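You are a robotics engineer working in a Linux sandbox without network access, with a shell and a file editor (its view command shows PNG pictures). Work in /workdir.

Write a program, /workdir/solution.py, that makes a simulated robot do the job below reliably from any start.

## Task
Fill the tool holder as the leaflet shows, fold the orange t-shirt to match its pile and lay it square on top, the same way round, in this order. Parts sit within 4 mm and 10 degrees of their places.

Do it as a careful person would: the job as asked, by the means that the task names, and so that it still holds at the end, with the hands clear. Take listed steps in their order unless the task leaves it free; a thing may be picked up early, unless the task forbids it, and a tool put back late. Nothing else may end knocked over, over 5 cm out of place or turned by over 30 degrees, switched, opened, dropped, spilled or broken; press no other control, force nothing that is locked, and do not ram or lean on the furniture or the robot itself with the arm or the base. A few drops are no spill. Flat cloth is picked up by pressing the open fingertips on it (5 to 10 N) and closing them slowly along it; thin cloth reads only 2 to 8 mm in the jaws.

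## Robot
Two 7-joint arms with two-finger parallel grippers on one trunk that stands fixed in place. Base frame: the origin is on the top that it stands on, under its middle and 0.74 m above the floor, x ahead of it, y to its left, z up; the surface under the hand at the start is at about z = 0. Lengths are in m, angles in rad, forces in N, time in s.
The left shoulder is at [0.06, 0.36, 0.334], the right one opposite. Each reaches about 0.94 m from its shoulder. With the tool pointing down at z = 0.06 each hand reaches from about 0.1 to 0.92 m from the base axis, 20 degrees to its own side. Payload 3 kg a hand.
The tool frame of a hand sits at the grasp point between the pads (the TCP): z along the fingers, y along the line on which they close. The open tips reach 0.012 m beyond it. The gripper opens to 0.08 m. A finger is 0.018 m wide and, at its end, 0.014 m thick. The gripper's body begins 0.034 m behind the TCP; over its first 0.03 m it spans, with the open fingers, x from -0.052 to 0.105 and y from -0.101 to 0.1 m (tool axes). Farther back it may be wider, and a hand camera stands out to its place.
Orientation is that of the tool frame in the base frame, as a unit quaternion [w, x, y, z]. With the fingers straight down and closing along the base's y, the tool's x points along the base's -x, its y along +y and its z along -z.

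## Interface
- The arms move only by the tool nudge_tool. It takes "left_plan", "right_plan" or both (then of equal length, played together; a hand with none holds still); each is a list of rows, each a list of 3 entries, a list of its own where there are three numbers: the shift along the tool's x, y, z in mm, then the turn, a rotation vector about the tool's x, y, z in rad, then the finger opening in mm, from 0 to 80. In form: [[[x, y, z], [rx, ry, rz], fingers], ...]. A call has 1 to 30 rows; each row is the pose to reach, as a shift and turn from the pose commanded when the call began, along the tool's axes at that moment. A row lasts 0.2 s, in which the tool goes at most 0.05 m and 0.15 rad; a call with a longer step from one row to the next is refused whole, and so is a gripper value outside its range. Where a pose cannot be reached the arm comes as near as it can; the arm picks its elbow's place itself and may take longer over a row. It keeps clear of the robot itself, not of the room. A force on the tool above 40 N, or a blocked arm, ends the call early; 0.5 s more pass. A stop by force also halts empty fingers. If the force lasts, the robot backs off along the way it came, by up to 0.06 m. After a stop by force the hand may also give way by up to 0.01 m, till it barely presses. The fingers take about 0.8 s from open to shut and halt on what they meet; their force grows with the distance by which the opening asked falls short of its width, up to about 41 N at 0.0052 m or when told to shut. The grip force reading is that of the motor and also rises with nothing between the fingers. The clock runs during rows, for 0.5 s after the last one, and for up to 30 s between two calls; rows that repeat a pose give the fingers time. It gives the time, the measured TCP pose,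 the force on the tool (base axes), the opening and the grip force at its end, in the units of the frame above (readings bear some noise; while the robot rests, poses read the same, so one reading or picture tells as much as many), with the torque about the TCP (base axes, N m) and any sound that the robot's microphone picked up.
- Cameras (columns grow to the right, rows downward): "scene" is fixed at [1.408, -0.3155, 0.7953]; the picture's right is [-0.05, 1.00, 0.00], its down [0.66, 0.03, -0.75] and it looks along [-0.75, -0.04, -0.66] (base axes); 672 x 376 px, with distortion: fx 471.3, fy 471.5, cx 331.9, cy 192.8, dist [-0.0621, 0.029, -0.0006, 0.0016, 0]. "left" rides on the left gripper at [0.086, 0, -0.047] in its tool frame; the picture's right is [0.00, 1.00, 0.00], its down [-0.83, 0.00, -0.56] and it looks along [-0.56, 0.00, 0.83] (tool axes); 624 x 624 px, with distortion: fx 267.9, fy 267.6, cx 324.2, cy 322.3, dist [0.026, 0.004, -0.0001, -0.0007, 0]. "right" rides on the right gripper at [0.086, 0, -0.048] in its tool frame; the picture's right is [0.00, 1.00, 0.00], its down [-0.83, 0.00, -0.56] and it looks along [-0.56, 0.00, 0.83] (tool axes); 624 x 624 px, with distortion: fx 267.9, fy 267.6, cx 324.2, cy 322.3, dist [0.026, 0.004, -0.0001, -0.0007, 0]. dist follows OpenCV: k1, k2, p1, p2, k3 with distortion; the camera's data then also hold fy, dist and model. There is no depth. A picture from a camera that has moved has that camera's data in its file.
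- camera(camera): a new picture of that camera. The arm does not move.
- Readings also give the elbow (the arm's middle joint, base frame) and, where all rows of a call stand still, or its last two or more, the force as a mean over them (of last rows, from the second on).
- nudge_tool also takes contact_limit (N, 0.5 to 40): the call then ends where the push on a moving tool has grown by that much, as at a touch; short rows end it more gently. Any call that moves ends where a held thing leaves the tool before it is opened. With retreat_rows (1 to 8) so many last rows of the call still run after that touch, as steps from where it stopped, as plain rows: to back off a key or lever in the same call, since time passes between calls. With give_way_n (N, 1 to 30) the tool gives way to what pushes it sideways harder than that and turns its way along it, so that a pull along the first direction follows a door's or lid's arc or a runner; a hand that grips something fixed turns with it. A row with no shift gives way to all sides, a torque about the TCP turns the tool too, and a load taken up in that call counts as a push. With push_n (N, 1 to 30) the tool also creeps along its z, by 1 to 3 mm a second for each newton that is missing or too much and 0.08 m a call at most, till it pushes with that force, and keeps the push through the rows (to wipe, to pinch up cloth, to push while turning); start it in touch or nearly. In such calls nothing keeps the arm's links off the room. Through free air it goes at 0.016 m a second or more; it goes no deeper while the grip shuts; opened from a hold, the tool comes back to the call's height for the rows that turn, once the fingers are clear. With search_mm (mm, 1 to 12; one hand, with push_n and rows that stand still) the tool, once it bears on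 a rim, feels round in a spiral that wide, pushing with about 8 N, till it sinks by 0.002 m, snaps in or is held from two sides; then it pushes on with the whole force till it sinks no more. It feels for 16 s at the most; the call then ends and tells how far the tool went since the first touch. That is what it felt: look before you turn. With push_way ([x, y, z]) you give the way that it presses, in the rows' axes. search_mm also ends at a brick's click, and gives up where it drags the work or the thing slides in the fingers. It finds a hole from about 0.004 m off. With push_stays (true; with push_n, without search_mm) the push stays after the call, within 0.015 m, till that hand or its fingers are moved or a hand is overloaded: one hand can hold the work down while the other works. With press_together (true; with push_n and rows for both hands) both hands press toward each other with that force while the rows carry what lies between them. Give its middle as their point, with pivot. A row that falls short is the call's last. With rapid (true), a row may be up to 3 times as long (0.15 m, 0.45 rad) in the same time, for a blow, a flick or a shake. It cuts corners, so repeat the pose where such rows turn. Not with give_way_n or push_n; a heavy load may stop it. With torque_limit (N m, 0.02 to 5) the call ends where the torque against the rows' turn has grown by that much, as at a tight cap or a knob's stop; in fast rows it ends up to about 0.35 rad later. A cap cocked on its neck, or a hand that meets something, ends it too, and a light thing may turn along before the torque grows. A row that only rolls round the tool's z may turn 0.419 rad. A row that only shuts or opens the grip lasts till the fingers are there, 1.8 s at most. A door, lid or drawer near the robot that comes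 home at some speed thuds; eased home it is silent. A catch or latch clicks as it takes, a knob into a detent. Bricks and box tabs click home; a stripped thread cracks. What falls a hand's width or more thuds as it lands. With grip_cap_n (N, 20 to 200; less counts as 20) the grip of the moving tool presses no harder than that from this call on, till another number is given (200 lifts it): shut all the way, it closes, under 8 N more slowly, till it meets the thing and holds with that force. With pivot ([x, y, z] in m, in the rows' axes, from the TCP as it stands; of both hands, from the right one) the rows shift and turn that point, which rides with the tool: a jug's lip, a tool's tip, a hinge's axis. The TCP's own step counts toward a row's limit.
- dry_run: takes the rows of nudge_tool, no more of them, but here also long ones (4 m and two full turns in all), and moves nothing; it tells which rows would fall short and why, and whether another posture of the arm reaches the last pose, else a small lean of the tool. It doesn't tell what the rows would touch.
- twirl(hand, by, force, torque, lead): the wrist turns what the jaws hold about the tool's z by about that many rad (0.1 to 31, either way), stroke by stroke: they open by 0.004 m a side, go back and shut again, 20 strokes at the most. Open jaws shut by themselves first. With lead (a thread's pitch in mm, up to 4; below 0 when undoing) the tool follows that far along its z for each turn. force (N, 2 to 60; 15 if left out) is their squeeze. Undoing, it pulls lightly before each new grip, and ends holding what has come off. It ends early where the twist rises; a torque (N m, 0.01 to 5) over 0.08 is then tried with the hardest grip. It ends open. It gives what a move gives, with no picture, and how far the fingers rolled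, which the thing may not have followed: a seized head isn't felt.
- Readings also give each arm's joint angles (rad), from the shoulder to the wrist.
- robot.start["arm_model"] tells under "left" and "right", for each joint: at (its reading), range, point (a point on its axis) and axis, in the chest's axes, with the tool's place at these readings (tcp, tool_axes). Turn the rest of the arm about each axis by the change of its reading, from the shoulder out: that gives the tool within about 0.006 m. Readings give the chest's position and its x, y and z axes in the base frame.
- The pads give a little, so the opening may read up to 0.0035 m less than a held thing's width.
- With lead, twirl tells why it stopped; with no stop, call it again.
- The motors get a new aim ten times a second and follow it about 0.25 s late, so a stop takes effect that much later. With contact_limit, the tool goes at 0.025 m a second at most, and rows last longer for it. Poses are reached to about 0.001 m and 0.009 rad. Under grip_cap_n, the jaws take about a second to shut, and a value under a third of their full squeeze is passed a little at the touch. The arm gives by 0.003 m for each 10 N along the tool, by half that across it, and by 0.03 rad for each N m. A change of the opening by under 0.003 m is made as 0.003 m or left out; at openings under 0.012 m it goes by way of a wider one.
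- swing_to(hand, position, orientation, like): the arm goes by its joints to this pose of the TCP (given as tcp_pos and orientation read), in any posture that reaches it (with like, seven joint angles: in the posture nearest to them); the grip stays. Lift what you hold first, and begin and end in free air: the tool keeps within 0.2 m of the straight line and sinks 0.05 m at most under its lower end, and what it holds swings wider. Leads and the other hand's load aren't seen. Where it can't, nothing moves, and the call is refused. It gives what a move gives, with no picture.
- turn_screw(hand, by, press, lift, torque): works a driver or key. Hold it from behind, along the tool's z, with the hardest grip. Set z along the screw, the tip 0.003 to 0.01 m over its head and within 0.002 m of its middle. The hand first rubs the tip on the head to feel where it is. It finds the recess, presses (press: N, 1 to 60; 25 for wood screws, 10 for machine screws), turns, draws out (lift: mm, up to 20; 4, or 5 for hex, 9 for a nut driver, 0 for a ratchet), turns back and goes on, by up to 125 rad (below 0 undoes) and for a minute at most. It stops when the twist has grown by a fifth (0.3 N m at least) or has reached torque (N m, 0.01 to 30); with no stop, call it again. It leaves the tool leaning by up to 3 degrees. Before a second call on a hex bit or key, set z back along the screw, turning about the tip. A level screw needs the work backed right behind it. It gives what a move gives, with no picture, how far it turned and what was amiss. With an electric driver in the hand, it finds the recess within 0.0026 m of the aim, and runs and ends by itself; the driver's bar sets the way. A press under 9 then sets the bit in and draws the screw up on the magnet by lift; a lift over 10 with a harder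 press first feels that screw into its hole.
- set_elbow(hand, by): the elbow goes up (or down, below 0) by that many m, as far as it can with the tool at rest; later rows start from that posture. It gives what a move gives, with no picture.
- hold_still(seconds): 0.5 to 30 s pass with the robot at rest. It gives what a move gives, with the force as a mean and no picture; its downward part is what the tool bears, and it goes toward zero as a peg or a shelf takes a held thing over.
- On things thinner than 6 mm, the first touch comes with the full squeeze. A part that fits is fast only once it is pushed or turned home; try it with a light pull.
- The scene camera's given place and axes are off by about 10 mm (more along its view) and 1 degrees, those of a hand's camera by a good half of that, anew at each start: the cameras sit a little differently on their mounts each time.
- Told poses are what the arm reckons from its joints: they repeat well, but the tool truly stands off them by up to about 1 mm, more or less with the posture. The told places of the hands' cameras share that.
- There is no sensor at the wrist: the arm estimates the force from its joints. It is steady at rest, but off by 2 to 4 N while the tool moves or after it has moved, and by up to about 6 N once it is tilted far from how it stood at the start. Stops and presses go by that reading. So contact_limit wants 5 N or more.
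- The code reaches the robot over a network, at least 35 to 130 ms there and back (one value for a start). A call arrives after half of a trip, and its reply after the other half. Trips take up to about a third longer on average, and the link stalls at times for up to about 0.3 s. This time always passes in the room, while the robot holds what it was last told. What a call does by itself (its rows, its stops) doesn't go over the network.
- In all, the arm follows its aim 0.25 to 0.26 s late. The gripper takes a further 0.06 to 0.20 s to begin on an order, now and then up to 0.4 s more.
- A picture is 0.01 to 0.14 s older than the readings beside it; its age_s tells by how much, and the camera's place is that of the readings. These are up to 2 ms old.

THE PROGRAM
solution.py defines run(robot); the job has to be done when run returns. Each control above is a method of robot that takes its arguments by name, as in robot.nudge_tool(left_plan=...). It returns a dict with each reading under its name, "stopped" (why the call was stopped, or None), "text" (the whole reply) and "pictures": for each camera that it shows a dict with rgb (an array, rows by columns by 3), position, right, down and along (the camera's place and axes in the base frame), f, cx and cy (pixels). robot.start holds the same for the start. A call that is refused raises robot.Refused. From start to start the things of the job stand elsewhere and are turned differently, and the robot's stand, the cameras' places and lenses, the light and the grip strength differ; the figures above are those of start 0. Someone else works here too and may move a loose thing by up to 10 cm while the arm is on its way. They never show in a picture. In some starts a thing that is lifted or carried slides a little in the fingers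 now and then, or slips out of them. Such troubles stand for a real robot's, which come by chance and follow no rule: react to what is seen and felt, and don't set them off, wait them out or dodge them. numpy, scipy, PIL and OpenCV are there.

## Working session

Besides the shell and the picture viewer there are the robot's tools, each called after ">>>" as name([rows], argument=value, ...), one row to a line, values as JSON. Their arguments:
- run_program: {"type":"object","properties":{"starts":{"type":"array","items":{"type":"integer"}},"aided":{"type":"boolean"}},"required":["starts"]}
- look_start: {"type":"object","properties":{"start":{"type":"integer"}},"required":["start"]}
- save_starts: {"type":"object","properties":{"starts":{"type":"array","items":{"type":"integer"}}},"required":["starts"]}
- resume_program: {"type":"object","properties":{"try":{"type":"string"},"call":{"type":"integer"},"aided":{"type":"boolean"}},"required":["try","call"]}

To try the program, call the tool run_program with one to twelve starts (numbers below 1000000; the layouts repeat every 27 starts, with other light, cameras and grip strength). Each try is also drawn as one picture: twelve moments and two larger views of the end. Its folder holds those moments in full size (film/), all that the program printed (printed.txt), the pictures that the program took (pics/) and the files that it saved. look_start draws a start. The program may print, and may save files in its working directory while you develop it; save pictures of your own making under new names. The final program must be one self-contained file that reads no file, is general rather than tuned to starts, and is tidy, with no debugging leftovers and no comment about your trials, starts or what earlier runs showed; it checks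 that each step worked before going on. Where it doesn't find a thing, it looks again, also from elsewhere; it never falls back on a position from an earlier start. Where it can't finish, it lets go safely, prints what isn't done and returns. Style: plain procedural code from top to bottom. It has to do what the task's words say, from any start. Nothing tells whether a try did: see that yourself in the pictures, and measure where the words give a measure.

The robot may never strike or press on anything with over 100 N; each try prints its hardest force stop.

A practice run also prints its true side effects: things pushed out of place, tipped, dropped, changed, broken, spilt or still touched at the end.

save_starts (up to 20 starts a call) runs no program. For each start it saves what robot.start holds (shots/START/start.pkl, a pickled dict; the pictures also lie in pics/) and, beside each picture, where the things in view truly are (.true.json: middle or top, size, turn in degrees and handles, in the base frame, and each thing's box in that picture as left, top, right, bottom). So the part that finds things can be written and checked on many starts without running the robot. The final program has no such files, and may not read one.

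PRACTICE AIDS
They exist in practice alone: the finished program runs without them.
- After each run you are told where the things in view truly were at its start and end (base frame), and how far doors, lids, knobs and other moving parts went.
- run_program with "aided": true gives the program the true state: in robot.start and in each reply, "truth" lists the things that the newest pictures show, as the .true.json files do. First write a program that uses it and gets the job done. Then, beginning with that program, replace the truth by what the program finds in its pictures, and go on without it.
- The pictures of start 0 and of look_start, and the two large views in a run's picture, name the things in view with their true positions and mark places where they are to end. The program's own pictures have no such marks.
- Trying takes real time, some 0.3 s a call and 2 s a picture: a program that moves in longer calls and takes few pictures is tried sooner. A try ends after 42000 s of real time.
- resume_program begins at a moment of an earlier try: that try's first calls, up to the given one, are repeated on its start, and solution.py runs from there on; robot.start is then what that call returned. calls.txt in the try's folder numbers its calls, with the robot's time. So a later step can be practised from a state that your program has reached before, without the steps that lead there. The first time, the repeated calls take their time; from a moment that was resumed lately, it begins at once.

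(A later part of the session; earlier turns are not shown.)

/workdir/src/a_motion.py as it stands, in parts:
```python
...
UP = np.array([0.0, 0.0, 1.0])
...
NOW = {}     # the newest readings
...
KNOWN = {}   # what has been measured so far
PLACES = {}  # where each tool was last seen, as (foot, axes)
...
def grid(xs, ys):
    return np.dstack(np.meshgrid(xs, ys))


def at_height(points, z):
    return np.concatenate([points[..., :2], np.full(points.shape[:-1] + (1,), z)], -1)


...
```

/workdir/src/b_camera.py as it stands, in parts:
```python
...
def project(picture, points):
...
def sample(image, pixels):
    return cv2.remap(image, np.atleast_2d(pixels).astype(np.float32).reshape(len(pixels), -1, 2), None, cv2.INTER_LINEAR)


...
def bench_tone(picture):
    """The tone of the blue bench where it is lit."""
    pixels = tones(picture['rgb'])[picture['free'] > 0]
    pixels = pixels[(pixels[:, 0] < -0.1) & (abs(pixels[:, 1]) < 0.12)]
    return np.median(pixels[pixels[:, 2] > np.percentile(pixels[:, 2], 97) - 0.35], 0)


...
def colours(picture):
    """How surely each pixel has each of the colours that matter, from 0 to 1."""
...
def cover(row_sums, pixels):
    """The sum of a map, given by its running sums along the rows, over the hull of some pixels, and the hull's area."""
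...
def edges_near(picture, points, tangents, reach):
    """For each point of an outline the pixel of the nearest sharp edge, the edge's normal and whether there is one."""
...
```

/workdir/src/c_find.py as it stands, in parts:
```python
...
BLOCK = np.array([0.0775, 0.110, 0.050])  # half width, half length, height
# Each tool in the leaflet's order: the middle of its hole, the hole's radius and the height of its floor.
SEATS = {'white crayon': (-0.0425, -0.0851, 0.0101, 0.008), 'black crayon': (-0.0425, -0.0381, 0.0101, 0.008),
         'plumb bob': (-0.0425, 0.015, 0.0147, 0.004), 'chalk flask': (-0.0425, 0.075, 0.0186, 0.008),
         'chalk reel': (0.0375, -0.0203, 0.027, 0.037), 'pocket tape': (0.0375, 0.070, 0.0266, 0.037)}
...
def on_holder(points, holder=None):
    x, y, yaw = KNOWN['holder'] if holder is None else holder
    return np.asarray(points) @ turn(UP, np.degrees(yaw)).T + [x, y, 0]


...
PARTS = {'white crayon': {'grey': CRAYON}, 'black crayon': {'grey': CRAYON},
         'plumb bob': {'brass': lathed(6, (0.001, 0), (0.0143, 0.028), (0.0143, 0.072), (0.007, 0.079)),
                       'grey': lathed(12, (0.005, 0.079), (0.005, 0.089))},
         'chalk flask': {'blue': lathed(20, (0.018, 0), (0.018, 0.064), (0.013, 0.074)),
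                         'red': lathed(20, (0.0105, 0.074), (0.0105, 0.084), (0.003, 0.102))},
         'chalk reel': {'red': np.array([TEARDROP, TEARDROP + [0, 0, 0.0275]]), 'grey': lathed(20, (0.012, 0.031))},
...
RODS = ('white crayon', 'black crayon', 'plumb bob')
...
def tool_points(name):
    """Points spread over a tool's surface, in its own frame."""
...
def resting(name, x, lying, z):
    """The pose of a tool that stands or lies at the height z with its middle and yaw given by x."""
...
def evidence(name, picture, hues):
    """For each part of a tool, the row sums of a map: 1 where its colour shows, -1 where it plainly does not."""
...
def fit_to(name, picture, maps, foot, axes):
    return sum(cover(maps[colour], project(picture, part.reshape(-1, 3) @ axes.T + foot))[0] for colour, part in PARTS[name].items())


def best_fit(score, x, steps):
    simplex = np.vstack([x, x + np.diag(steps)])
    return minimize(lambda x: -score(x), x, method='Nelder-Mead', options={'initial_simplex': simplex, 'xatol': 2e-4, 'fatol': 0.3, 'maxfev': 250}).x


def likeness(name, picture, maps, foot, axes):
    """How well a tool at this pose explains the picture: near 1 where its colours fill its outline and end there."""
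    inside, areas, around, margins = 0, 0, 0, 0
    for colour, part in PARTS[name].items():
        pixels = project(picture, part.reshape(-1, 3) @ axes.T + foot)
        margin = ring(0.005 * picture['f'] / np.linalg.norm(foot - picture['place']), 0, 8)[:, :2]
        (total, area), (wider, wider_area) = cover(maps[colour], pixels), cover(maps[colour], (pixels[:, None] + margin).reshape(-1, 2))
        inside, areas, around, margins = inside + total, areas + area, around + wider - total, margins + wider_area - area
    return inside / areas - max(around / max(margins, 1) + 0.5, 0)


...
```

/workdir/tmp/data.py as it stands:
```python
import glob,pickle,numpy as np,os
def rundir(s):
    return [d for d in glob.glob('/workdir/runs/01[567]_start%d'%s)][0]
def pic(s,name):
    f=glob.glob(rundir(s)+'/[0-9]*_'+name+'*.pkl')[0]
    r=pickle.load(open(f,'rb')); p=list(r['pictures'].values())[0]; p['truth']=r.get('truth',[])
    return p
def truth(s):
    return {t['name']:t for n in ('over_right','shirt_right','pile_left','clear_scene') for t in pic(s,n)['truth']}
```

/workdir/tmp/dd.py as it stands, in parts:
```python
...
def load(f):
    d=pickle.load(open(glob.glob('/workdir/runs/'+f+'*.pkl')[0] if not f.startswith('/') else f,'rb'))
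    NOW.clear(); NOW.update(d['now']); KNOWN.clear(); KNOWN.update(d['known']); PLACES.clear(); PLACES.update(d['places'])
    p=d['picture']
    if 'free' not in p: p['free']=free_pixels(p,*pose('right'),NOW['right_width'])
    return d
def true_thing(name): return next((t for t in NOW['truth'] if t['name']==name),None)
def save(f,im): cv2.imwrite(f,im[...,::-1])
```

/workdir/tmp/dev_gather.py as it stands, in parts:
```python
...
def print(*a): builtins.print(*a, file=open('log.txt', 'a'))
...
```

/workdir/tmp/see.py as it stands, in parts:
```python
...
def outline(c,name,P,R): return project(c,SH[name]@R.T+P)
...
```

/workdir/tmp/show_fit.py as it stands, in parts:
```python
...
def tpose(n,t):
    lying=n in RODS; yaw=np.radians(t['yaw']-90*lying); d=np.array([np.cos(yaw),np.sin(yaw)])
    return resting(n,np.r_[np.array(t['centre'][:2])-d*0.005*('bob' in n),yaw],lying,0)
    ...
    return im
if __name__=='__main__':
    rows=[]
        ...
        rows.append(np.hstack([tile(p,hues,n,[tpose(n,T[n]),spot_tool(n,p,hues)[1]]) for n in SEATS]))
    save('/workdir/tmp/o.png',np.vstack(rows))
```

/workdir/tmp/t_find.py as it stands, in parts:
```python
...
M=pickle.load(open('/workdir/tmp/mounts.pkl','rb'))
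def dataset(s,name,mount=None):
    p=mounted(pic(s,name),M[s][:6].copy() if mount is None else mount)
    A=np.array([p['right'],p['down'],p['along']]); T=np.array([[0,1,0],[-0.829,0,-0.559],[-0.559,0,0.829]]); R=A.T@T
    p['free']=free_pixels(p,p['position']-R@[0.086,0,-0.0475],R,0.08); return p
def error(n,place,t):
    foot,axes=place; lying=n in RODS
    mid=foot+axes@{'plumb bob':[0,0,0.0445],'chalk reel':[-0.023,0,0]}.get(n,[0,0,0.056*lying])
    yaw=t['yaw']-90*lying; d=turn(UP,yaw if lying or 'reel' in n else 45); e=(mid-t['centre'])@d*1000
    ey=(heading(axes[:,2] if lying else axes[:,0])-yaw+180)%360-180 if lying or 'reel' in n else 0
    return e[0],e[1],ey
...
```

```bash
cd /workdir; cat src/d_tools.py; cat tmp/dev_gather.py
```

```text
# ---------------------------------------------------------------- seating the tools

def opening_for(name):
    return 2300 * SEATS[name][2] + 7


def seat_of(name):
    x, y, _, floor = SEATS[name]
    return on_holder([x, y, floor]), turn(UP, np.degrees(KNOWN['holder'][2]) + 90)


def is_lying(axes):
    return abs(axes[2, 2]) < 0.7


def grips(name, lying):
    """Ways to hold a tool: their costs, and the hand's places and axes in the tool's own frame.

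    Those that cost 1 or more only serve to shift the tool on the bench.
    """
    if lying:
        spots = {'plumb bob': (0.066, 0.06, 0.04), 'chalk flask': (0.058, 0.035, 0.015)}.get(name, (0.076, 0.089, 0.05, 0.02))
        ways = [(abs(lean - 18) / 40 + 0.1 * k, along, 0, down(180, lean)) for k, along in enumerate(spots[:2]) for lean in (18, 12, 6)]
        ways += [(1 - lean / 200 + abs(slant) / 50, along, 0, down(yaw + slant, lean))
                 for along in spots for yaw in (0, 180) for slant in (0, -15, 15) for lean in (0, -20, -40)]
    elif name == 'chalk flask':
        ways = [(abs(lean + 50) / 100, 0, 0.06, down(0, lean)) for lean in (-40, -50, -65)]
    elif name == 'chalk reel':
        ways = [(abs(lean) / 80 + (abs(slant) / 20) ** 2, 0, 0.029, down(yaw + slant, lean))
                for yaw in (0, 180) for slant in (0, -7, 7, -14, 14, -28, 28, -40, 40) for lean in (0, 10, -10, -20, -30, -45)]
    else:
        ways = [(abs(lean) / 80, 0, 0.029, down(0, lean)) for lean in (0, -10, -25, -40)]
    foot, axes = resting(name, np.zeros(3), lying, 0)
    places = [at_height(foot + along * axes[:, 2], max(z, lowest_point(hand, opening_for(name)) + 0.002)) for _, along, z, hand in ways]
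    return np.array([way[0] for way in ways]), (places - foot) @ axes, axes.T @ np.array([way[3] for way in ways])


def easiest(name, holds, foot, axes, spins, lifts=(0,)):
    """For each hold, the best way to have the hand on the tool at a pose that may be spun about the vertical and lifted.

    Gives the costs, the tool's poses and the arm's postures; a cost over 2 means that there is no way.
    """
    cloud, count = obstacles(name), len(holds[0])
    spun = np.array([turn(UP, spin) @ axes for spin in spins])
    places = foot + np.einsum('sij,hj->hsi', spun, holds[0]).reshape(-1, 3)
    hands = (spun @ holds[1][:, None]).reshape(-1, 3, 3)
    heights = np.r_[lifts, max(lifts) + np.array([0.015, 0.035, 0.06])]
    rooms = np.array([hand_room(places + z * UP, hands, opening_for(name), cloud) for z in heights])
    rooms = np.minimum.accumulate(rooms[::-1])[::-1][:len(lifts)]
    costs = np.interp(rooms, [-0.02, 0, 0.003, 0.008, 0.025], [12, 2, 0.6, 0.15, 0]) + 50 * np.array(lifts)[:, None]
    lift, cost, q = np.take(lifts, costs.argmin(0)), costs.min(0), np.zeros((len(places), 7))
    clear = cost < 2
    if clear.any():
        q[clear], effort = postures('right', (places + lift[:, None] * UP)[clear], hands[clear], cloud)
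        cost[clear] += effort
    best = cost.reshape(count, -1).argmin(1)
    index = np.arange(count) * len(spins) + best
    return cost[index], [(foot + z * UP, frame) for z, frame in zip(lift[index], spun[best])], q[index]


def ways_to_seat(name, holds):
    floor = SEATS[name][3]
    return easiest(name, holds, *seat_of(name), [0] if name == 'chalk reel' else range(0, 360, 8),
                   np.arange(0.001, min(0.026, BLOCK[2] - floor - 0.005), 0.002))


def ways_to_shift(name, holds, lying):
    """The best ways to put the tool down in easy reach, on the clearest spot before the holder."""
    yaw = KNOWN['holder'][2] + (not lying) * np.pi / 2
    spots = [resting(name, np.r_[on_holder([x, y, 0])[:2], yaw], lying, 0) for x in (0.15, 0.18) for y in np.arange(0.16, -0.1, -0.03)]
    cloud = obstacles(name)
    rooms = [np.linalg.norm((tool_points(name) @ axes.T + foot)[::5, None] - cloud, axis=2).min() for foot, axes in spots]
    return easiest(name, holds, *spots[np.minimum(rooms, 0.045).argmax()], (0, -15, 15) if lying or name == 'chalk reel' else range(0, 360, 15))


def plan_pick(name):
    """The hold, the tool's pose and the arm's posture for picking a tool up, and whether it can then be seated."""
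    foot, axes = PLACES[name]
    lying = is_lying(axes)
    costs, *holds = grips(name, lying)
    picks, poses, q = easiest(name, holds, foot, axes, [0] if lying or name == 'chalk reel' else range(0, 360, 12))
    for direct in (True, False):
        usable = np.flatnonzero((picks < 2) & ((costs < 1) | (not direct)))
        if len(usable):
            some = [hold[usable] for hold in holds]
            puts = (ways_to_seat(name, some) if direct else ways_to_shift(name, some, lying))[0]
            if puts.min() < 1.4:
                k = usable[np.argmin(costs[usable] + picks[usable] + puts + 9 * (puts >= 1.4))]
                return (holds[0][k], holds[1][k]), poses[k], q[k], direct
    raise RuntimeError(f'there is no way to take the {name}')


def hand_on(hold, foot, axes):
    return foot + axes @ hold[0], axes @ hold[1]


def settle(robot, place, axes):
    """Moves the right hand to a pose and takes out what is left over."""
    for _ in range(3):
        if not move(robot, 'right', place, axes, step=0.015):
            return False
        if np.linalg.norm(pose('right')[0] - place) < 6e-4 and angle_between(pose('right')[1], axes) < 0.4:
            break
    return True


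def holding(name):
    return abs(NOW['right_width'] - 2 * SEATS[name][2] + 0.002) < 0.008


def let_go(robot, name):
    set_fingers(robot, 'right', opening_for(name))
    rise(robot, 'right', pose('right')[0][2] + 0.07)


def pick_up(robot, name):
    """Takes a tool. Gives its hold and whether it can be seated with it, or None where it has to be tried anew."""
    hold, (foot, axes), q, direct = plan_pick(name)
    place, hand = hand_on(hold, foot, axes)
    travel(robot, 'right', place + 0.06 * UP, hand, obstacles(), q)
    set_fingers(robot, 'right', opening_for(name))
    seen = look_again(photo(robot), name, foot, axes)
    if seen is None:
        return None
    place, hand = hand_on(hold, *seen)
    move(robot, 'right', place + 0.045 * UP, hand)
    if move(robot, 'right', place + 0.001 * UP, hand, step=0.005, contact_limit=8) and settle(robot, place, hand):
        set_fingers(robot, 'right', 0)
        hold = (pose('right')[0] - seen[0]) @ seen[1], seen[1].T @ pose('right')[1]
        photo(robot)
        if holding(name) and move(robot, 'right', place + 0.03 * UP, step=0.015):
            del PLACES[name]
            return hold, direct
    let_go(robot, name)
    return None


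def lower_into_hole(robot, place, hand, rim):
    """Lowers the held tool to a place and feels for the hole where the rim stops it; rim is the hand's height then."""
    for _ in range(2):
        if pose('right')[0][2] > place[2] + 0.002 + 0.1 * (rim - place[2]):
            move(robot, 'right', place, hand, step=0.005, contact_limit=6)
    if pose('right')[0][2] > rim - 0.0035:
        play(robot, {'right': [(*pose('right'), 0)] * 3}, push_n=6, push_way=(-UP @ hand).tolist(), search_mm=7)
    return pose('right')[0][2] < rim - 0.0035


def lower_reel(robot, hold, foot, axes):
    """Sets the reel's round end in, holds it against the pocket's end and sways the tail until that goes in too."""
    place, hand = hand_on(hold, at_height(foot, BLOCK[2] - 0.006) - 0.0005 * axes[:, 0], axes)
    if lower_into_hole(robot, place, hand, place[2] + 0.006):
        start = foot + pose('right')[0] - hand_on(hold, foot, axes)[0] + 0.0005 * axes[:, 0]
        heights = np.linspace(start[2], min(start[2], foot[2] + 0.001), 18)
        sways = 2.2 * np.sin(np.arange(18) * np.pi / 4) * ramp(np.arange(18), 16, 8)
        play(robot, {'right': [(*hand_on(hold, at_height(start, z) + 0.0017 * axes[:, 0], turn(UP, sway) @ axes), 0)
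                               for z, sway in zip(heights, sways)]})


def put_down(robot, name, hold, direct):
    """Carries the held tool to its seat, or else to an easier spot, and lets it go there. Tells whether it is seated."""
    holds = [np.array([part]) for part in hold]
    (cost,), ((foot, axes),), (q,) = ways_to_seat(name, holds) if direct else ways_to_shift(name, holds, is_lying(pose('right')[1] @ hold[1].T))
    place, hand = hand_on(hold, foot, axes)
    rim = place[2] + (BLOCK[2] - foot[2]) * direct
    above = at_height(place, rim + 0.01)
    print('  put', direct, round(cost, 2), 'z', foot[2].round(3), 'heading', round(heading(np.cross(hand[:, 1], UP))))
    carried = travel(robot, 'right', above, hand, obstacles(), q, (tool_points(name) - hold[0]) @ hold[1]) and settle(robot, above, hand)
    if carried and holding(name):
        photo(robot)
        if not direct:
            move(robot, 'right', place, hand, step=0.005, contact_limit=6)
        elif name == 'chalk reel':
            lower_reel(robot, hold, foot, axes)
        else:
            lower_into_hole(robot, place, hand, rim)
        print('  lowered', 'left', round(1000 * (pose('right')[0][2] - place[2]), 1), NOW['right_contact_force'])
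        PLACES[name] = foot, axes
        set_fingers(robot, 'right', 1000 * NOW['right_width'] + 5)
    let_go(robot, name)
    return direct and name in PLACES


def lies_flush(robot, name):
    """Feels with the fingertips whether a flat tool lies on its pocket's floor."""
    foot, axes = seat_of(name)
    top = foot + axes @ ([-0.045, 0, 0.032] if name == 'chalk reel' else [0, 0, 0.03])
    _, ((_, frame),), (q,) = easiest(name, (np.array([0.012 * UP]), down(0)[None]), top, np.eye(3), range(0, 360, 15))
    place, hand = top + 0.012 * UP, frame @ down(0)
    set_fingers(robot, 'right', 0)
    travel(robot, 'right', place + 0.022 * UP, hand, obstacles(), q)
    move(robot, 'right', place - 0.008 * UP, hand, step=0.003, contact_limit=5)
    height = pose('right')[0][2] - place[2]
    print('  touch', round(1000 * height, 1), NOW['right_contact_force'])
    rise(robot, 'right', place[2] + 0.06)
    return -0.006 < height < 0.0035


def seat_tool(robot, name):
    for _ in range(10):
        if name not in PLACES:
            look_round(robot, name)
        taken = pick_up(robot, name)
        if taken and put_down(robot, name, *taken):
            if name in ('chalk reel', 'pocket tape'):
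                lies_flush(robot, name)
            if is_seated(robot, name):
                return
    raise RuntimeError(f'the {name} would not go into its seat')


def look_round(robot, name):
    for x, y, yaw in LOOKOUTS:
        travel(robot, 'right', np.array([x, y, 0.25]), down(yaw), obstacles())
        if spot_tools(photo(robot), [name]):
            return
    raise RuntimeError(f'the {name} was not found')


import pickle
LOG = []
import builtins
def print(*a): builtins.print(*a, file=open('log.txt', 'a'))
def _wrap(robot):
    class R:
        start, Refused = robot.start, robot.Refused
        def __getattr__(self, k):
            f = getattr(robot, k)
            def g(**kw):
                r = f(**kw)
                if k == 'camera':
                    NOW['truth'] = r.get('truth', [])
                else:
                    r.pop('truth', None)
                    if r['stopped']: print('   stop', r['clock'], k, {a: b for a, b in kw.items() if 'plan' not in a and k != 'swing_to'}, r['stopped'][:75], np.round(r['right_tcp_pos'], 3))
                    extra = [l for l in r['text'].split('\n') if any(w in l for w in ('sound', 'heard', 'went', 'short', 'thud', 'click'))]
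                    if extra: print('   text', r['clock'], [e[:160] for e in extra])
                return r
            return g
    return R()

_photo = photo
def photo(robot):
    import sys
    p = _photo(robot); f = sys._getframe(1)
    keep = {k: f.f_locals[k] for k in ('name', 'hold', 'direct') if k in f.f_locals}
    tag = f.f_code.co_name
    pickle.dump(dict(picture={k: v for k, v in p.items() if k != 'free'}, now={k: v for k, v in NOW.items() if k != 'pictures'}, known=KNOWN, places=PLACES, tag=tag, **keep), open('%02d_%s.pkl' % (len(LOG), tag), 'wb')); LOG.append(tag)
    if 'name' in keep:
        t = true_thing(keep['name'])
        if t:
            P, A = pose('right')
            print('  ', len(LOG) - 1, tag, NOW['clock'], t['centre'], 'yaw', t['yaw'], 'tilt', t['tilt'], 'in hand', np.round((t['centre'] - P) @ A * 1000, 1), 'w', NOW['right_width'])
    return p

def true_thing(name):
    return next((t for t in NOW['truth'] if t['name'] == name), None)

def true_place(name):
    t = true_thing(name)
    if t is None: return None
    lying = t['tilt'] > 45; yaw = np.radians(t['yaw'] - 90 * lying); d = np.array([np.cos(yaw), np.sin(yaw)])
    return resting(name, np.r_[np.array(t['centre'][:2]) - d * {'plumb bob': 0.005, 'chalk flask': 0.014}.get(name, 0) * lying, yaw], lying, 0.05 if t['foot_top_z'][0] > 0.045 else 0.04 if t['foot_top_z'][0] > 0.03 else 0)

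def spot_tools(picture, names):
    found = [n for n in names if true_place(n) is not None]
    PLACES.update({n: true_place(n) for n in found})
    return found

def look_again(picture, name, foot, axes):
    old = dict(PLACES); spot_tools(picture, [n for n in SEATS if n not in DONE])
    for n in old:
        d = np.linalg.norm(old[n][0] - PLACES[n][0])
        if d > 0.006: print('   MOVED', n, round(d, 3), round(angle_between(old[n][1], PLACES[n][1])))
    if np.linalg.norm(PLACES[name][0] - foot) > 0.012: return None
    return PLACES[name] if is_lying(axes) or name == 'chalk reel' else (PLACES[name][0], axes)

DONE = []
def is_seated(robot, name):
    photo(robot); t = true_thing(name)
    ok = t and t['tilt'] < 6 + 4 * ('bob' in name) and abs(t['foot_top_z'][0] - SEATS[name][3]) < 0.003 and np.linalg.norm(t['centre'][:2] - seat_of(name)[0][:2]) < 0.03
    print(name, 'seated' if ok else 'NOT seated', t and (t['foot_top_z'], 'tilt', t['tilt']))
    if ok: DONE.append(name); PLACES[name] = seat_of(name)
    else: PLACES.pop(name, None); spot_tools(None, [name])
    return ok

def run(robot):
    robot = _wrap(robot)
    NOW.update(robot.start); GRIP.update(left=80, right=80); KNOWN.update(arms=robot.start['arm_model'], mount=np.zeros(6))
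    print(find_holder(robot), np.round(KNOWN['holder'], 4), np.round(KNOWN['mount'], 4))
    for name in SEATS:
        try:
            seat_tool(robot, name)
        except RuntimeError as e:
            print(e); break
    rise(robot, 'right', 0.2)
```

View /workdir/start0/pics/000_scene.png

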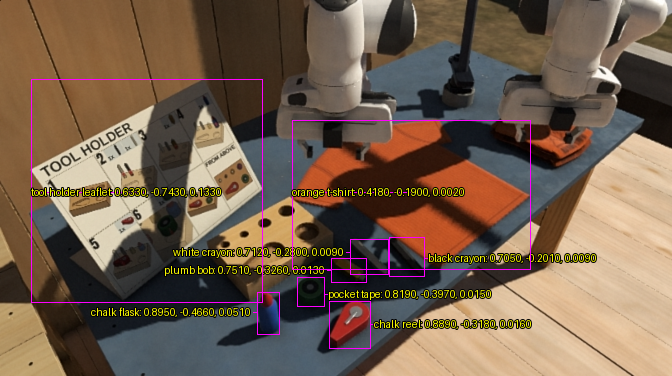

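```bash
cd /workdir; cat tmp/dd.py; cat tmp/t_plan.py; cat tmp/brief.py; ls runs/034_start16; nproc; ls tmp
```

```text
import sys,glob,pickle,time; sys.path.insert(0,'/workdir/tmp')
exec(''.join(open(f).read() for f in sorted(glob.glob('/workdir/src/[a-y]_*.py'))))
np.set_printoptions(linewidth=200,suppress=True,precision=4)
def load(f):
    d=pickle.load(open(glob.glob('/workdir/runs/'+f+'*.pkl')[0] if not f.startswith('/') else f,'rb'))
    NOW.clear(); NOW.update(d['now']); KNOWN.clear(); KNOWN.update(d['known']); PLACES.clear(); PLACES.update(d['places'])
    p=d['picture']
    if 'free' not in p: p['free']=free_pixels(p,*pose('right'),NOW['right_width'])
    return d
def true_thing(name): return next((t for t in NOW['truth'] if t['name']==name),None)
def save(f,im): cv2.imwrite(f,im[...,::-1])
import sys; sys.path.insert(0,'/workdir/tmp')
from t_find import *; from show_fit import tpose; from lib1 import ARM
exec(open('/workdir/src/d_tools.py').read())
KNOWN['arms']=ARM; NOW['chest position']=np.array([0,0,0.334])
for s in map(int,sys.argv[1:]) if sys.argv[1:] else range(26):
    T=truth(s); KNOWN['holder']=M[s][6:]; PLACES.update({n:tpose(n,T[n]) for n in SEATS}); line='%2d'%s; t0=time.time()
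    for n in SEATS:
        try:
            hold,(foot,axes),q,direct=plan_pick(n); hs=[np.array([p]) for p in hold]
            c0=easiest(n,hs,foot,axes,[0])[0][0]
            (c,),((f,a),),_=ways_to_seat(n,hs) if direct else ways_to_shift(n,hs,is_lying(axes))
            H=axes@hold[1]; G=a@hold[1]
            line+=' |%s%.1f %.1f y%4.0f l%3.0f y%4.0f d%2.0f'%(' ' if direct else '*',c0,c,heading(np.cross(H[:,1],UP)),-np.degrees(np.arcsin(H[2,0])),heading(np.cross(G[:,1],UP)),1000*(f[2]-SEATS[n][3]*direct))
        except RuntimeError: line+=' | NO WAY'+' '*21
        PLACES[n]=seat_of(n)
    print(line,'%.0fs'%(time.time()-t0),flush=True)
import sys,re,glob
for f in sorted(sum((glob.glob('/workdir/runs/%s*/log.txt'%a) for a in sys.argv[1:]),[])):
    out=[]; prev=None
    for l in open(f).read().split('\n'):
        m=re.search(r'(pick_up|put_down).*tilt (\d+) in hand \[(.*)\] w (.*)',l)
        if m:
            v=[float(x) for x in m[3].split()]
            if m[1]=='put_down' and (max(abs(a-b) for a,b in zip(v,prev))>2.5 or int(m[2]) not in (0,1,90)): out.append('SLIDE %.0f %.0f %.0f t%s'%(*[a-b for a,b in zip(v,prev)],m[2]))
            prev=v
        elif 'left the' in l: out.append('LOST@'+l.split()[1])
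        elif 'passed' in l: out.append('FORCE@'+l.split()[1])
        elif 'first touch' in l: out.append('search')
        elif 'put False' in l: out.append('shift')
        elif 'MOVED' in l or 'NOT' in l or 'text' in l or 'no way' in l or 'would not' in l or 'not found' in l: out.append(re.sub(r'\s+',' ',l)[:70])
        elif 'lowered' in l: out.append('L'+l.split()[2])
        elif l.startswith('  touch'): out.append('T'+l.split()[1])
        elif 'bob seated' in l: out.append('b'+l.split()[-1][:-1])
    print(f.split('/')[3][4:],' '.join(out))
00_find_holder.pkl
01_find_holder.pkl
02_find_holder.pkl
03_find_holder.pkl
04_pick_up.pkl
05_pick_up.pkl
06_put_down.pkl
07_is_seated.pkl
08_pick_up.pkl
09_pick_up.pkl
10_put_down.pkl
11_is_seated.pkl
12_pick_up.pkl
13_pick_up.pkl
14_pick_up.pkl
15_pick_up.pkl
16_pick_up.pkl
17_put_down.pkl
18_is_seated.pkl
calls.txt
film
film.png
log.txt
pics
printed.txt
solution.py
2
G.npy
a.py
arm.py
brief.py
cal.py
data.py
dd.py
dev_gather.py
fitgeo.py
geo.py
kin.py
kin2.py
last.sh
lib0.py
lib1.py
mounts.pkl
o.png
o2.png
p1.txt
p2.txt
raw.py
see.py
shapes.py
sheet.py
sheet0.png
sheet1.png
sheet2.png
show_fit.py
show_paint.py
t_find.py
t_lay.py
t_plan.py
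t_seat.py
t_tri.py
view.py
vis.py
```

```bash
cd /workdir; cat tmp/t_find.py | head -60; cat tmp/show_fit.py | head -40; cat > tmp/t_hover.py <<'EOF'
from dd import *
def tplace(name):
    t=true_thing(name)
    if t is None: return None
    lying=t['tilt']>45; yaw=np.radians(t['yaw']-90*lying); d=np.array([np.cos(yaw),np.sin(yaw)])
    return resting(name,np.r_[np.array(t['centre'][:2])-d*{'plumb bob':0.005,'chalk flask':0.014}.get(name,0)*lying,yaw],lying,0)
def files(tag,name=None,runs='03[2-9]*'):
    for f in sorted(glob.glob('/workdir/runs/%s/*_%s.pkl'%(runs,tag))):
        d=load(f)
        if name is None or d.get('name') in name: yield f,d
def crop(p,pt,half=110,size=200,gamma=0.7):
    c=project(p,pt[None])[0]; M=np.array([[2*half/size,0,c[0]-half],[0,2*half/size,c[1]-half]])
    im=cv2.warpAffine(p['rgb'],M,(size,size),flags=cv2.INTER_LINEAR|cv2.WARP_INVERSE_MAP)
    return (255*(im/255.)**gamma).astype(np.uint8)
def sheet(ims,cols,f='/workdir/tmp/o.png'):
    while len(ims)%cols: ims.append(ims[0]*0)
    save(f,np.vstack([np.hstack(ims[i:i+cols]) for i in range(0,len(ims),cols)]))
if __name__=='__main__':
    ims=[]
    for f,d in files('pick_up',['white crayon','black crayon']):
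        if 'hold' in d and NOW['right_width']>0.025 and '034' in f:
            foot,axes=PLACES[d['name']]
            im=crop(d['picture'],foot+0.056*axes[:,2],170,200); cv2.putText(im,f.split('/')[3][9:]+'/'+f.split('/')[4][:2],(2,12),0,0.45,(255,255,0)); ims.append(im)
    sheet(ims[:24],6)
EOF
cd tmp; python3 t_hover.py
```

```text
import sys,glob,pickle,time; sys.path.insert(0,'/workdir/tmp')
exec(''.join(open(f).read() for f in sorted(glob.glob('/workdir/src/[abc]_*.py'))))
from data import pic,truth
M=pickle.load(open('/workdir/tmp/mounts.pkl','rb'))
def dataset(s,name,mount=None):
    p=mounted(pic(s,name),M[s][:6].copy() if mount is None else mount)
    A=np.array([p['right'],p['down'],p['along']]); T=np.array([[0,1,0],[-0.829,0,-0.559],[-0.559,0,0.829]]); R=A.T@T
    p['free']=free_pixels(p,p['position']-R@[0.086,0,-0.0475],R,0.08); return p
def error(n,place,t):
    foot,axes=place; lying=n in RODS
    mid=foot+axes@{'plumb bob':[0,0,0.0445],'chalk reel':[-0.023,0,0]}.get(n,[0,0,0.056*lying])
    yaw=t['yaw']-90*lying; d=turn(UP,yaw if lying or 'reel' in n else 45); e=(mid-t['centre'])@d*1000
    ey=(heading(axes[:,2] if lying else axes[:,0])-yaw+180)%360-180 if lying or 'reel' in n else 0
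    return e[0],e[1],ey
if __name__=='__main__':
    E={n:[] for n in SEATS}
    for s in range(26):
        T=truth(s); KNOWN['holder']=M[s][6:]; KNOWN['bench']=bench_tone(dataset(s,'over'))
        p=dataset(s,sys.argv[1]); hues=colours(p); line='%2d'%s
        for n in SEATS:
            q,place=spot_tool(n,p,hues)
            if place is None: line+=' | none'+' '*15; continue
            e=error(n,place,T[n]); line+=' | %.2f %4.1f %4.1f %4.0f'%(q,*e)
            if q>0.45: E[n].append(e)
        print(line)
    for n in E:
        if E[n]: print(n,len(E[n]),np.round(np.median(E[n],0),1),np.round(np.std(E[n],0),1))
import sys; sys.path.insert(0,'/workdir/tmp')
from t_find import *; from geo import save
def tpose(n,t):
    lying=n in RODS; yaw=np.radians(t['yaw']-90*lying); d=np.array([np.cos(yaw),np.sin(yaw)])
    return resting(n,np.r_[np.array(t['centre'][:2])-d*0.005*('bob' in n),yaw],lying,0)
def tile(p,hues,n,places,size=280):
    uv=project(p,tool_points(n)@places[0][1].T+places[0][0]); mid=(uv.max(0)+uv.min(0))/2; sc=size/(np.ptp(uv,axis=0).max()*1.4)
    A=np.array([[sc,0,size/2-sc*mid[0]],[0,sc,size/2-sc*mid[1]]])
    im=cv2.warpAffine((255*(p['rgb']/255.)**0.6*(0.6+0.4*p['free'][...,None])).astype(np.uint8),A,(size,size),flags=cv2.INTER_CUBIC)
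    for c,V in PARTS[n].items():
        m=cv2.warpAffine(hues[c],A,(size,size))
        cv2.drawContours(im,cv2.findContours((m>.5).astype(np.uint8),cv2.RETR_LIST,cv2.CHAIN_APPROX_NONE)[0],-1,(255,0,255),1)
        for place,col in zip(places,((0,255,255),(255,255,0))):
            if place is not None: cv2.polylines(im,[np.round(cv2.convexHull((project(p,V@place[1].T+place[0])@A[:,:2].T+A[:,2]).astype(np.float32))*8).astype(np.int32)],True,col,1,cv2.LINE_AA,3)
    return im
if __name__=='__main__':
    rows=[]
    for s in map(int,sys.argv[2:]):
        T=truth(s); KNOWN['holder']=M[s][6:]; KNOWN['bench']=bench_tone(dataset(s,'over')); p=dataset(s,sys.argv[1]); hues=colours(p)
        rows.append(np.hstack([tile(p,hues,n,[tpose(n,T[n]),spot_tool(n,p,hues)[1]]) for n in SEATS]))
    save('/workdir/tmp/o.png',np.vstack(rows))
```

View /workdir/tmp/o.png

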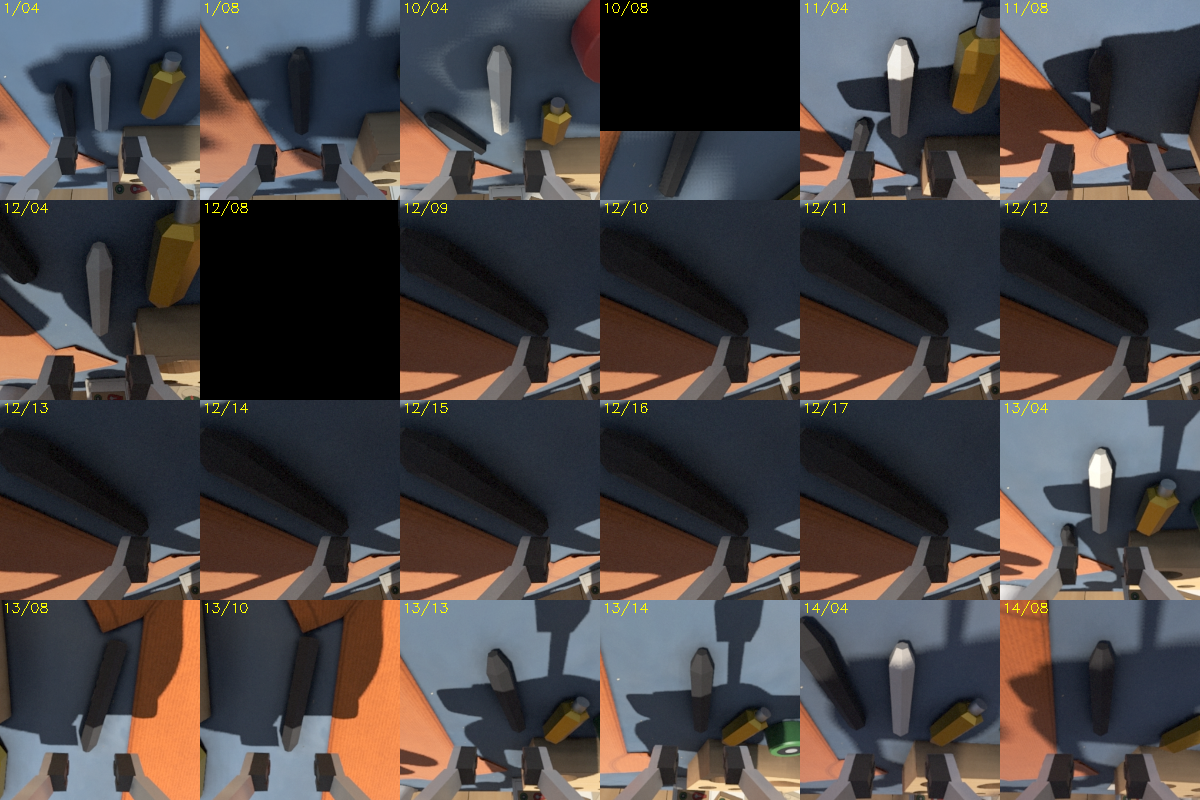

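```bash
cd /workdir; cat > tmp/t_pale.py <<'EOF'
from t_hover import *
import t_find, show_fit
def feats(p,hues,foot,axes):
    line=foot+np.linspace(0.01,0.09,15)[:,None]*axes[:,2]
    S=lambda o: sample(hues['light'],project(p,line+o))[:,0]
    tops=np.array([S(0.0085*UP+k*axes[:,1]) if k==0 else S(0.005*UP+k*axes[:,1]) for k in (-0.006,0,0.006)])
    sides=np.array([S(k*axes[:,1]-0.008*UP) for k in (-0.022,0.022)])
    t=np.median(tops,0)
    return np.median(t),np.median(t-sides.max(0)),np.median(t-sides.min(0)),np.median(t-sides.mean(0)), np.median(t-sides.mean(0))+np.median(t)
R={'white crayon':[],'black crayon':[]}
for s in range(26):
    T=t_find.truth(s); KNOWN['bench']=bench_tone(t_find.dataset(s,'over'))
    for v in ('over','tools135','tools45'):
        p=t_find.dataset(s,v); hues=colours(p)
        for n in R:
            pl=show_fit.tpose(n,T[n])
            if sample(p['free'],project(p,pl[0]+np.linspace(0,.11,5)[:,None]*pl[1][:,2])).min()>0.9: R[n].append(feats(p,hues,*pl))
for f,d in files('pick_up',list(R)):
    if NOW['right_width']>0.025:
        p=d['picture']; n=d['name']; pl=tplace(n)
        if pl and sample(p['free'],project(p,pl[0]+np.linspace(0,.11,5)[:,None]*pl[1][:,2])).min()>0.9: R[n].append(feats(p,colours(p),*pl))
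for n in R: print(n,len(R[n])); print(np.round(np.percentile(R[n],[0,2,10,50,90,98,100],axis=0),2))
EOF
cd tmp; python3 t_pale.py
```

```text
white crayon 102
[[-0.76 -0.29  0.41  0.19  0.  ]
 [-0.71 -0.02  0.55  0.4   0.1 ]
 [-0.53  0.45  0.6   0.54  0.38]
 [ 0.57  0.65  0.78  0.72  1.21]
 [ 0.73  0.82  1.07  0.93  1.53]
 [ 0.81  0.93  1.27  1.09  1.65]
 [ 0.82  1.15  1.31  1.22  1.66]]
black crayon 104
[[-2.32 -1.47 -1.05 -1.22 -3.18]
 [-2.28 -1.17 -0.97 -1.06 -2.89]
 [-2.16 -1.06 -0.87 -0.95 -2.72]
 [-0.94 -0.78 -0.55 -0.69 -1.78]
 [-0.73 -0.59 -0.22 -0.47 -1.25]
 [-0.6  -0.54 -0.07 -0.39 -1.07]
 [-0.5  -0.5   0.03 -0.33 -1.03]]
```

```bash
cd /workdir; python3 - <<'EOF'
import re
s=open('src/c_find.py').read()
a=s.index('def likeness('); 
s=s[:a]+'''def outline(name, picture, foot, axes):
    """Points on a tool's outline as the picture would show it, and the outline's directions, in the tool's frame."""
    points, tangents = [], []
    for part in PARTS[name].values():
        corners = part.reshape(-1, 3)
        hull = corners[cv2.convexHull(project(picture, corners @ axes.T + foot).astype(np.float32), returnPoints=False)[:, 0]]
        sides = np.roll(hull, -1, 0) - hull
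        lengths = np.linalg.norm(sides, axis=1)
        marks = np.arange(0.001, lengths.sum(), 0.002)
        k = np.searchsorted(lengths.cumsum(), marks)
        tangents.append(sides[k] / lengths[k, None])
        points.append(hull[k] + (marks - lengths.cumsum()[k] + lengths[k])[:, None] * tangents[-1])
    return np.vstack(points), np.vstack(tangents)


def sharpen(name, picture, place_of, x, leeway):
    """Fits the pose place_of(x) to the edges near the tool's outline; also gives the share of the outline that fits."""
    start, scale = x, picture['f'] / np.linalg.norm(place_of(x)[0] - picture['place']) / 1000

    def misses(x):
        foot, axes = place_of(x)
        return np.r_[((project(picture, points @ axes.T + foot) - pixels) * normals).sum(1)[good], (x - start) / leeway]

    for reach in (3.5, 2.5, 1.5):
        foot, axes = place_of(x)
        points, tangents = outline(name, picture, foot, axes)
        pixels, normals, good = edges_near(picture, points @ axes.T + foot, tangents @ axes.T, 1 + int(reach * scale))
        x = least_squares(misses, x, loss='cauchy', f_scale=0.3 + reach * scale / 8, x_scale=leeway).x
    visible = sample(picture['free'], pixels) > 0.9
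    return x, np.sum(abs(misses(x)[:-len(x)]) < 0.5 + 0.3 * scale) / max(visible.sum(), 0.7 * len(points))


def is_pale(picture, hues, foot, axes):
    """Tells a white crayon that lies at this pose from a black one, in sun or shade."""
    line = foot + np.linspace(0.01, 0.09, 15)[:, None] * axes[:, 2]
    light = [sample(hues['light'], project(picture, line + side * axes[:, 1] + z * UP))[:, 0]
             for side, z in ((-0.006, 0.005), (0, 0.0085), (0.006, 0.005), (-0.022, -0.008), (0.022, -0.008))]
    return np.median(2 * np.median(light[:3], 0) - np.mean(light[3:], 0)) > -0.5


def candidates(name, picture, hues, lying, z):
    """Spots at the height z where a tool's colour gathers."""
    local = at_height(grid(np.arange(-0.2, 0.4, 0.003), np.arange(-0.33, 0.6, 0.003)), z + (0.01 if lying else 0.025))
    spots = on_holder(local)
    top = sample(hues[next(iter(PARTS[name]))] * picture['free'], project(picture, spots))
    blobs = cv2.GaussianBlur(top, (0, 0), 5) - cv2.GaussianBlur(top, (0, 0), 15)
    over_holder = (abs(local[..., :2]) < BLOCK[:2]).all(2)
    peaks = (blobs == cv2.dilate(blobs, np.ones((9, 9)))) & (blobs > 0.04) & (over_holder == (z > 0))
    peaks &= (local[..., 0] > -0.12) | (local[..., 1] > 0.25)
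    return spots[peaks][np.argsort(-blobs[peaks])[:6]]


def match_at(name, picture, hues, maps, spot, lying, z):
    """The pose near a spot in which a tool shows best, as (likeness, (foot, axes)); a perfect likeness is 1."""
    def place_of(x):
        return resting(name, x, lying, z)

    def score(x):
        return fit_to(name, picture, maps, *place_of(x))[0]

    matches = []
    for yaws in np.linspace(0, 2 * np.pi, 25)[:-1].reshape(2, -1) if lying or name == 'chalk reel' else [[0]]:
        x = best_fit(score, max((np.r_[spot[:2], yaw] for yaw in yaws), key=score), [0.008, 0.008, 0.15])
        x, share = sharpen(name, picture, place_of, x, np.array([0.004, 0.004, 0.1]))
        total, area = fit_to(name, picture, maps, *place_of(x))
        wrong = 'crayon' in name and is_pale(picture, hues, *place_of(x)) != (name == 'white crayon')
        matches.append((0.7 * share + 0.3 * total / area - wrong, place_of(x), share, total / area))
    return max(matches, key=lambda match: match[0])


def spot_tool(name, picture, hues):
    """The pose in which a loose tool shows best in the picture, as (likeness, (foot, axes))."""
    maps = evidence(name, picture, hues)
    matches = [match_at(name, picture, hues, maps, spot, lying, z)
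               for lying in ([True] if name in RODS else [False, True] if name == 'chalk flask' else [False])
               for z in (0, BLOCK[2]) for spot in candidates(name, picture, hues, lying, z)]
    return sorted(matches, key=lambda match: -match[0])


def spot_tools(picture, names):
    """Notes where those tools are that the picture shows, and tells which they are."""
    hues, found = colours(picture), []
    for name in names:
        score, place = spot_tool(name, picture, hues)
        if score > 0.45:
            PLACES[name] = place
            found.append(name)
    return found
'''
s=s.replace('''    return sum(cover(maps[colour], project(picture, part.reshape(-1, 3) @ axes.T + foot))[0] for colour, part in PARTS[name].items())''','''    """The evidence inside a tool's outline at this pose, and the outline's area."""
    return np.sum([cover(maps[colour], project(picture, part.reshape(-1, 3) @ axes.T + foot)) for colour, part in PARTS[name].items()], 0)''')
open('src/c_find.py','w').write(s)
EOF
cat > tmp/t_find2.py <<'EOF'
from t_find import *
E={n:[] for n in SEATS}
for s in (map(int,sys.argv[2:]) if sys.argv[2:] else range(26)):
    T=truth(s); KNOWN['holder']=M[s][6:]; KNOWN['bench']=bench_tone(dataset(s,'over'))
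    p=dataset(s,sys.argv[1]); hues=colours(p); line='%2d'%s; t0=time.time()
    for n in SEATS:
        ms=spot_tool(n,p,hues)
        if not ms: line+=' | none'+' '*15; continue
        e=error(n,ms[0][1],T[n]); other=max([m[0] for m in ms if np.hypot(*error(n,m[1],T[n])[:2])>15]+[0])
        bad=np.hypot(*e[:2])>3 or abs(e[2])>4
        line+=' | %2.0f %2.0f %2.0f%s'%(100*ms[0][2],100*ms[0][3],100*other,' !%.0f %.0f %.0f'%e if bad else '')
        if not bad: E[n].append(e)
    print(line,'%.0fs'%(time.time()-t0))
for n in E:
    if E[n]: print(n,len(E[n]),np.round(np.median(E[n],0),1),np.round(np.std(E[n],0),1))
EOF
cd tmp; python3 t_find2.py over
```

```text
 0 | 51 99 62 | 37 90  7 !-10 1 -179 | 59 36  5 | 80 73  0 | 61 73  0 | 76 68  0 2s
 1 | 52 97 44 | 48 94  5 | 60 76  0 | 77 61  0 | 65 77  0 !-1 3 0 | 88 67  0 2s
 2 | 54 97 46 | 57 93 11 | 54 82  0 | 76 58  0 | 87 82  0 | 86 68  0 2s
 3 | 52 97 38 !-9 -0 180 | 34 91 32 !-6 -2 5 | 61 83  1 | 72 43  0 | 77 80  0 | 84 69  0 2s
 4 | 63 98 59 !5 0 1 | 51 93 47 | 58 76  5 !2 -2 0 | 77 66  0 | 70 77  0 | 88 65  0 2s
 5 | 66 97 57 !6 -2 -0 | 56 93  6 | 59 81  0 !2 -4 -1 | 66 57  0 !2 -4 0 | 71 73 10 | 89 65  0 !2 -3 0 2s
 6 | 51 95 57 | 51 93 10 | 53 83  0 | 73 30 37 | 84 75  0 | 67 58  0 2s
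 7 | 55 92 49 !5 0 -0 | 74 99 13 | 57 52  0 | 71 68  0 !3 -1 0 | 83 73 23 | 64 68  0 2s
 8 | 48 94 53 | 56 94  0 | 58 85  0 | 74 56  0 | 69 78  0 | 82 68  0 2s
 9 | 54 98 54 | 65 95 21 | 46 85  0 | 84 55  0 | 75 78  0 | 83 68  0 2s
10 | 51 98 54 !6 -1 0 | 53 86  0 | 57 87  0 | 55 62 57 !6 -15 0 | 83 71 22 | 78 68  0 2s
11 | 50 99 55 | 58 95 37 | 61 76  5 !3 -3 -1 | 84 48  0 | 84 82 10 | 81 67  0 2s
12 | 54 98 50 !4 0 1 | 51 85 23 !-9 -1 -180 | 62 78  7 | 81 69  0 | 69 76 13 | 88 67  0 2s
13 | 52 99 59 | 56 95 42 | 57 81  0 | 83 24  0 | 77 79  4 | 88 66  0 2s
14 | 50 99 46 | 80 85 14 | 67 79  0 | 79 33  0 | 79 72  0 | 79 67  0 2s
15 | 51 99 64 | 52 91 44 !-6 1 179 | 56 80  0 | 84 69  0 | 65 77 15 | 84 68  0 2s
16 | 48 99 56 | 80 98 24 | 46 84  0 | 84 39  0 | 78 75 12 | 71 69  0 !2 2 0 2s
17 | 60 94 54 | 48 87  9 | 65 82  0 | 65 37  0 | 72 72  0 | 79 68  0 2s
18 | 51 96  4 !5 -2 1 | 55 92 56 | 51 79 22 | 79 59  0 | 73 82 21 | 82 67  0 2s
19 | 53 97 57 | 82 96 39 | 61 82  0 | 83 37  0 | 77 85  8 | 83 68  0 2s
20 | 56 95 57 !-3 -2 1 | 33 81 47 !-228 -124 84 | 54 81  0 | 74 29  0 | 72 80  3 | 64 69  0 2s
21 | 53 98 60 !4 1 1 | 49 84 17 | 59 77  0 | 83 73  0 | 71 74 15 | 82 68  0 2s
22 | 62 96 61 !-10 -0 -179 | 41 81 53 !-314 -95 -102 | 43 77  0 | 83 32  0 | 80 85 10 | 69 58  0 2s
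23 | 50 95 54 !-4 -0 0 | 67 94 44 | 44 77  8 | 87 39  0 | 80 68  0 | 82 69  0 2s
24 | 53 99 56 !6 -0 0 | 49 86  0 | 44 84  0 | 73 59  0 | 80 76  0 | 82 65  0 2s
25 | 52 97 59 !3 -1 0 | 53 93  4 | 66 79  0 !2 -3 -0 | 84 54  0 | 76 81  0 | 82 69  0 2s
white crayon 13 [ 1.7 -0.1  0.4] [0.6 0.9 0.4]
black crayon 20 [1.2 0.3 0. ] [1.1 1.  0.3]
plumb bob 22 [ 1.3 -1.3 -0.4] [0.8 0.9 0.8]
chalk flask 23 [ 0.8 -1.1  0. ] [0.8 1.1 0. ]
chalk reel 25 [-0.3 -0.1  1.4] [1.2 0.9 1.1]
pocket tape 24 [ 0.6 -0.6  0. ] [0.8 0.8 0. ]
```

```bash
cd /workdir/tmp; cat > show2.py <<'EOF'
from t_find import *; from geo import save
from show_fit import tpose
def tile(p,n,places,size=400):
    uv=project(p,tool_points(n)@places[0][1].T+places[0][0]); mid=(uv.max(0)+uv.min(0))/2; sc=size/(np.ptp(uv,axis=0).max()*1.25)
    A=np.array([[sc,0,size/2-sc*mid[0]],[0,sc,size/2-sc*mid[1]]])
    im=cv2.warpAffine((255*(p['rgb']/255.)**0.6).astype(np.uint8),A,(size,size),flags=cv2.INTER_CUBIC)
    for place,col in zip(places,((0,255,255),(255,255,0))):
        pts,t=outline(n,p,*place)
        for q in project(p,pts@place[1].T+place[0])@A[:,:2].T+A[:,2]: cv2.circle(im,tuple(np.round(q*8).astype(int)),8,col,-1,cv2.LINE_AA,3)
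    return im
if __name__=='__main__':
    ims=[]
    for a in sys.argv[2:]:
        s,k=map(int,a.split(':')); n=list(SEATS)[k]
        T=truth(s); KNOWN['holder']=M[s][6:]; KNOWN['bench']=bench_tone(dataset(s,'over')); p=dataset(s,sys.argv[1]); hues=colours(p)
        ims.append(tile(p,n,[tpose(n,T[n]),spot_tool(n,p,hues)[0][1]]))
    save('/workdir/tmp/o.png',np.vstack([np.hstack(ims[i:i+3]) for i in range(0,len(ims),3)]))
EOF
python3 show2.py over 3:0 5:0 1:0 0:1 20:1 9:2
```

```text
(no output)
```

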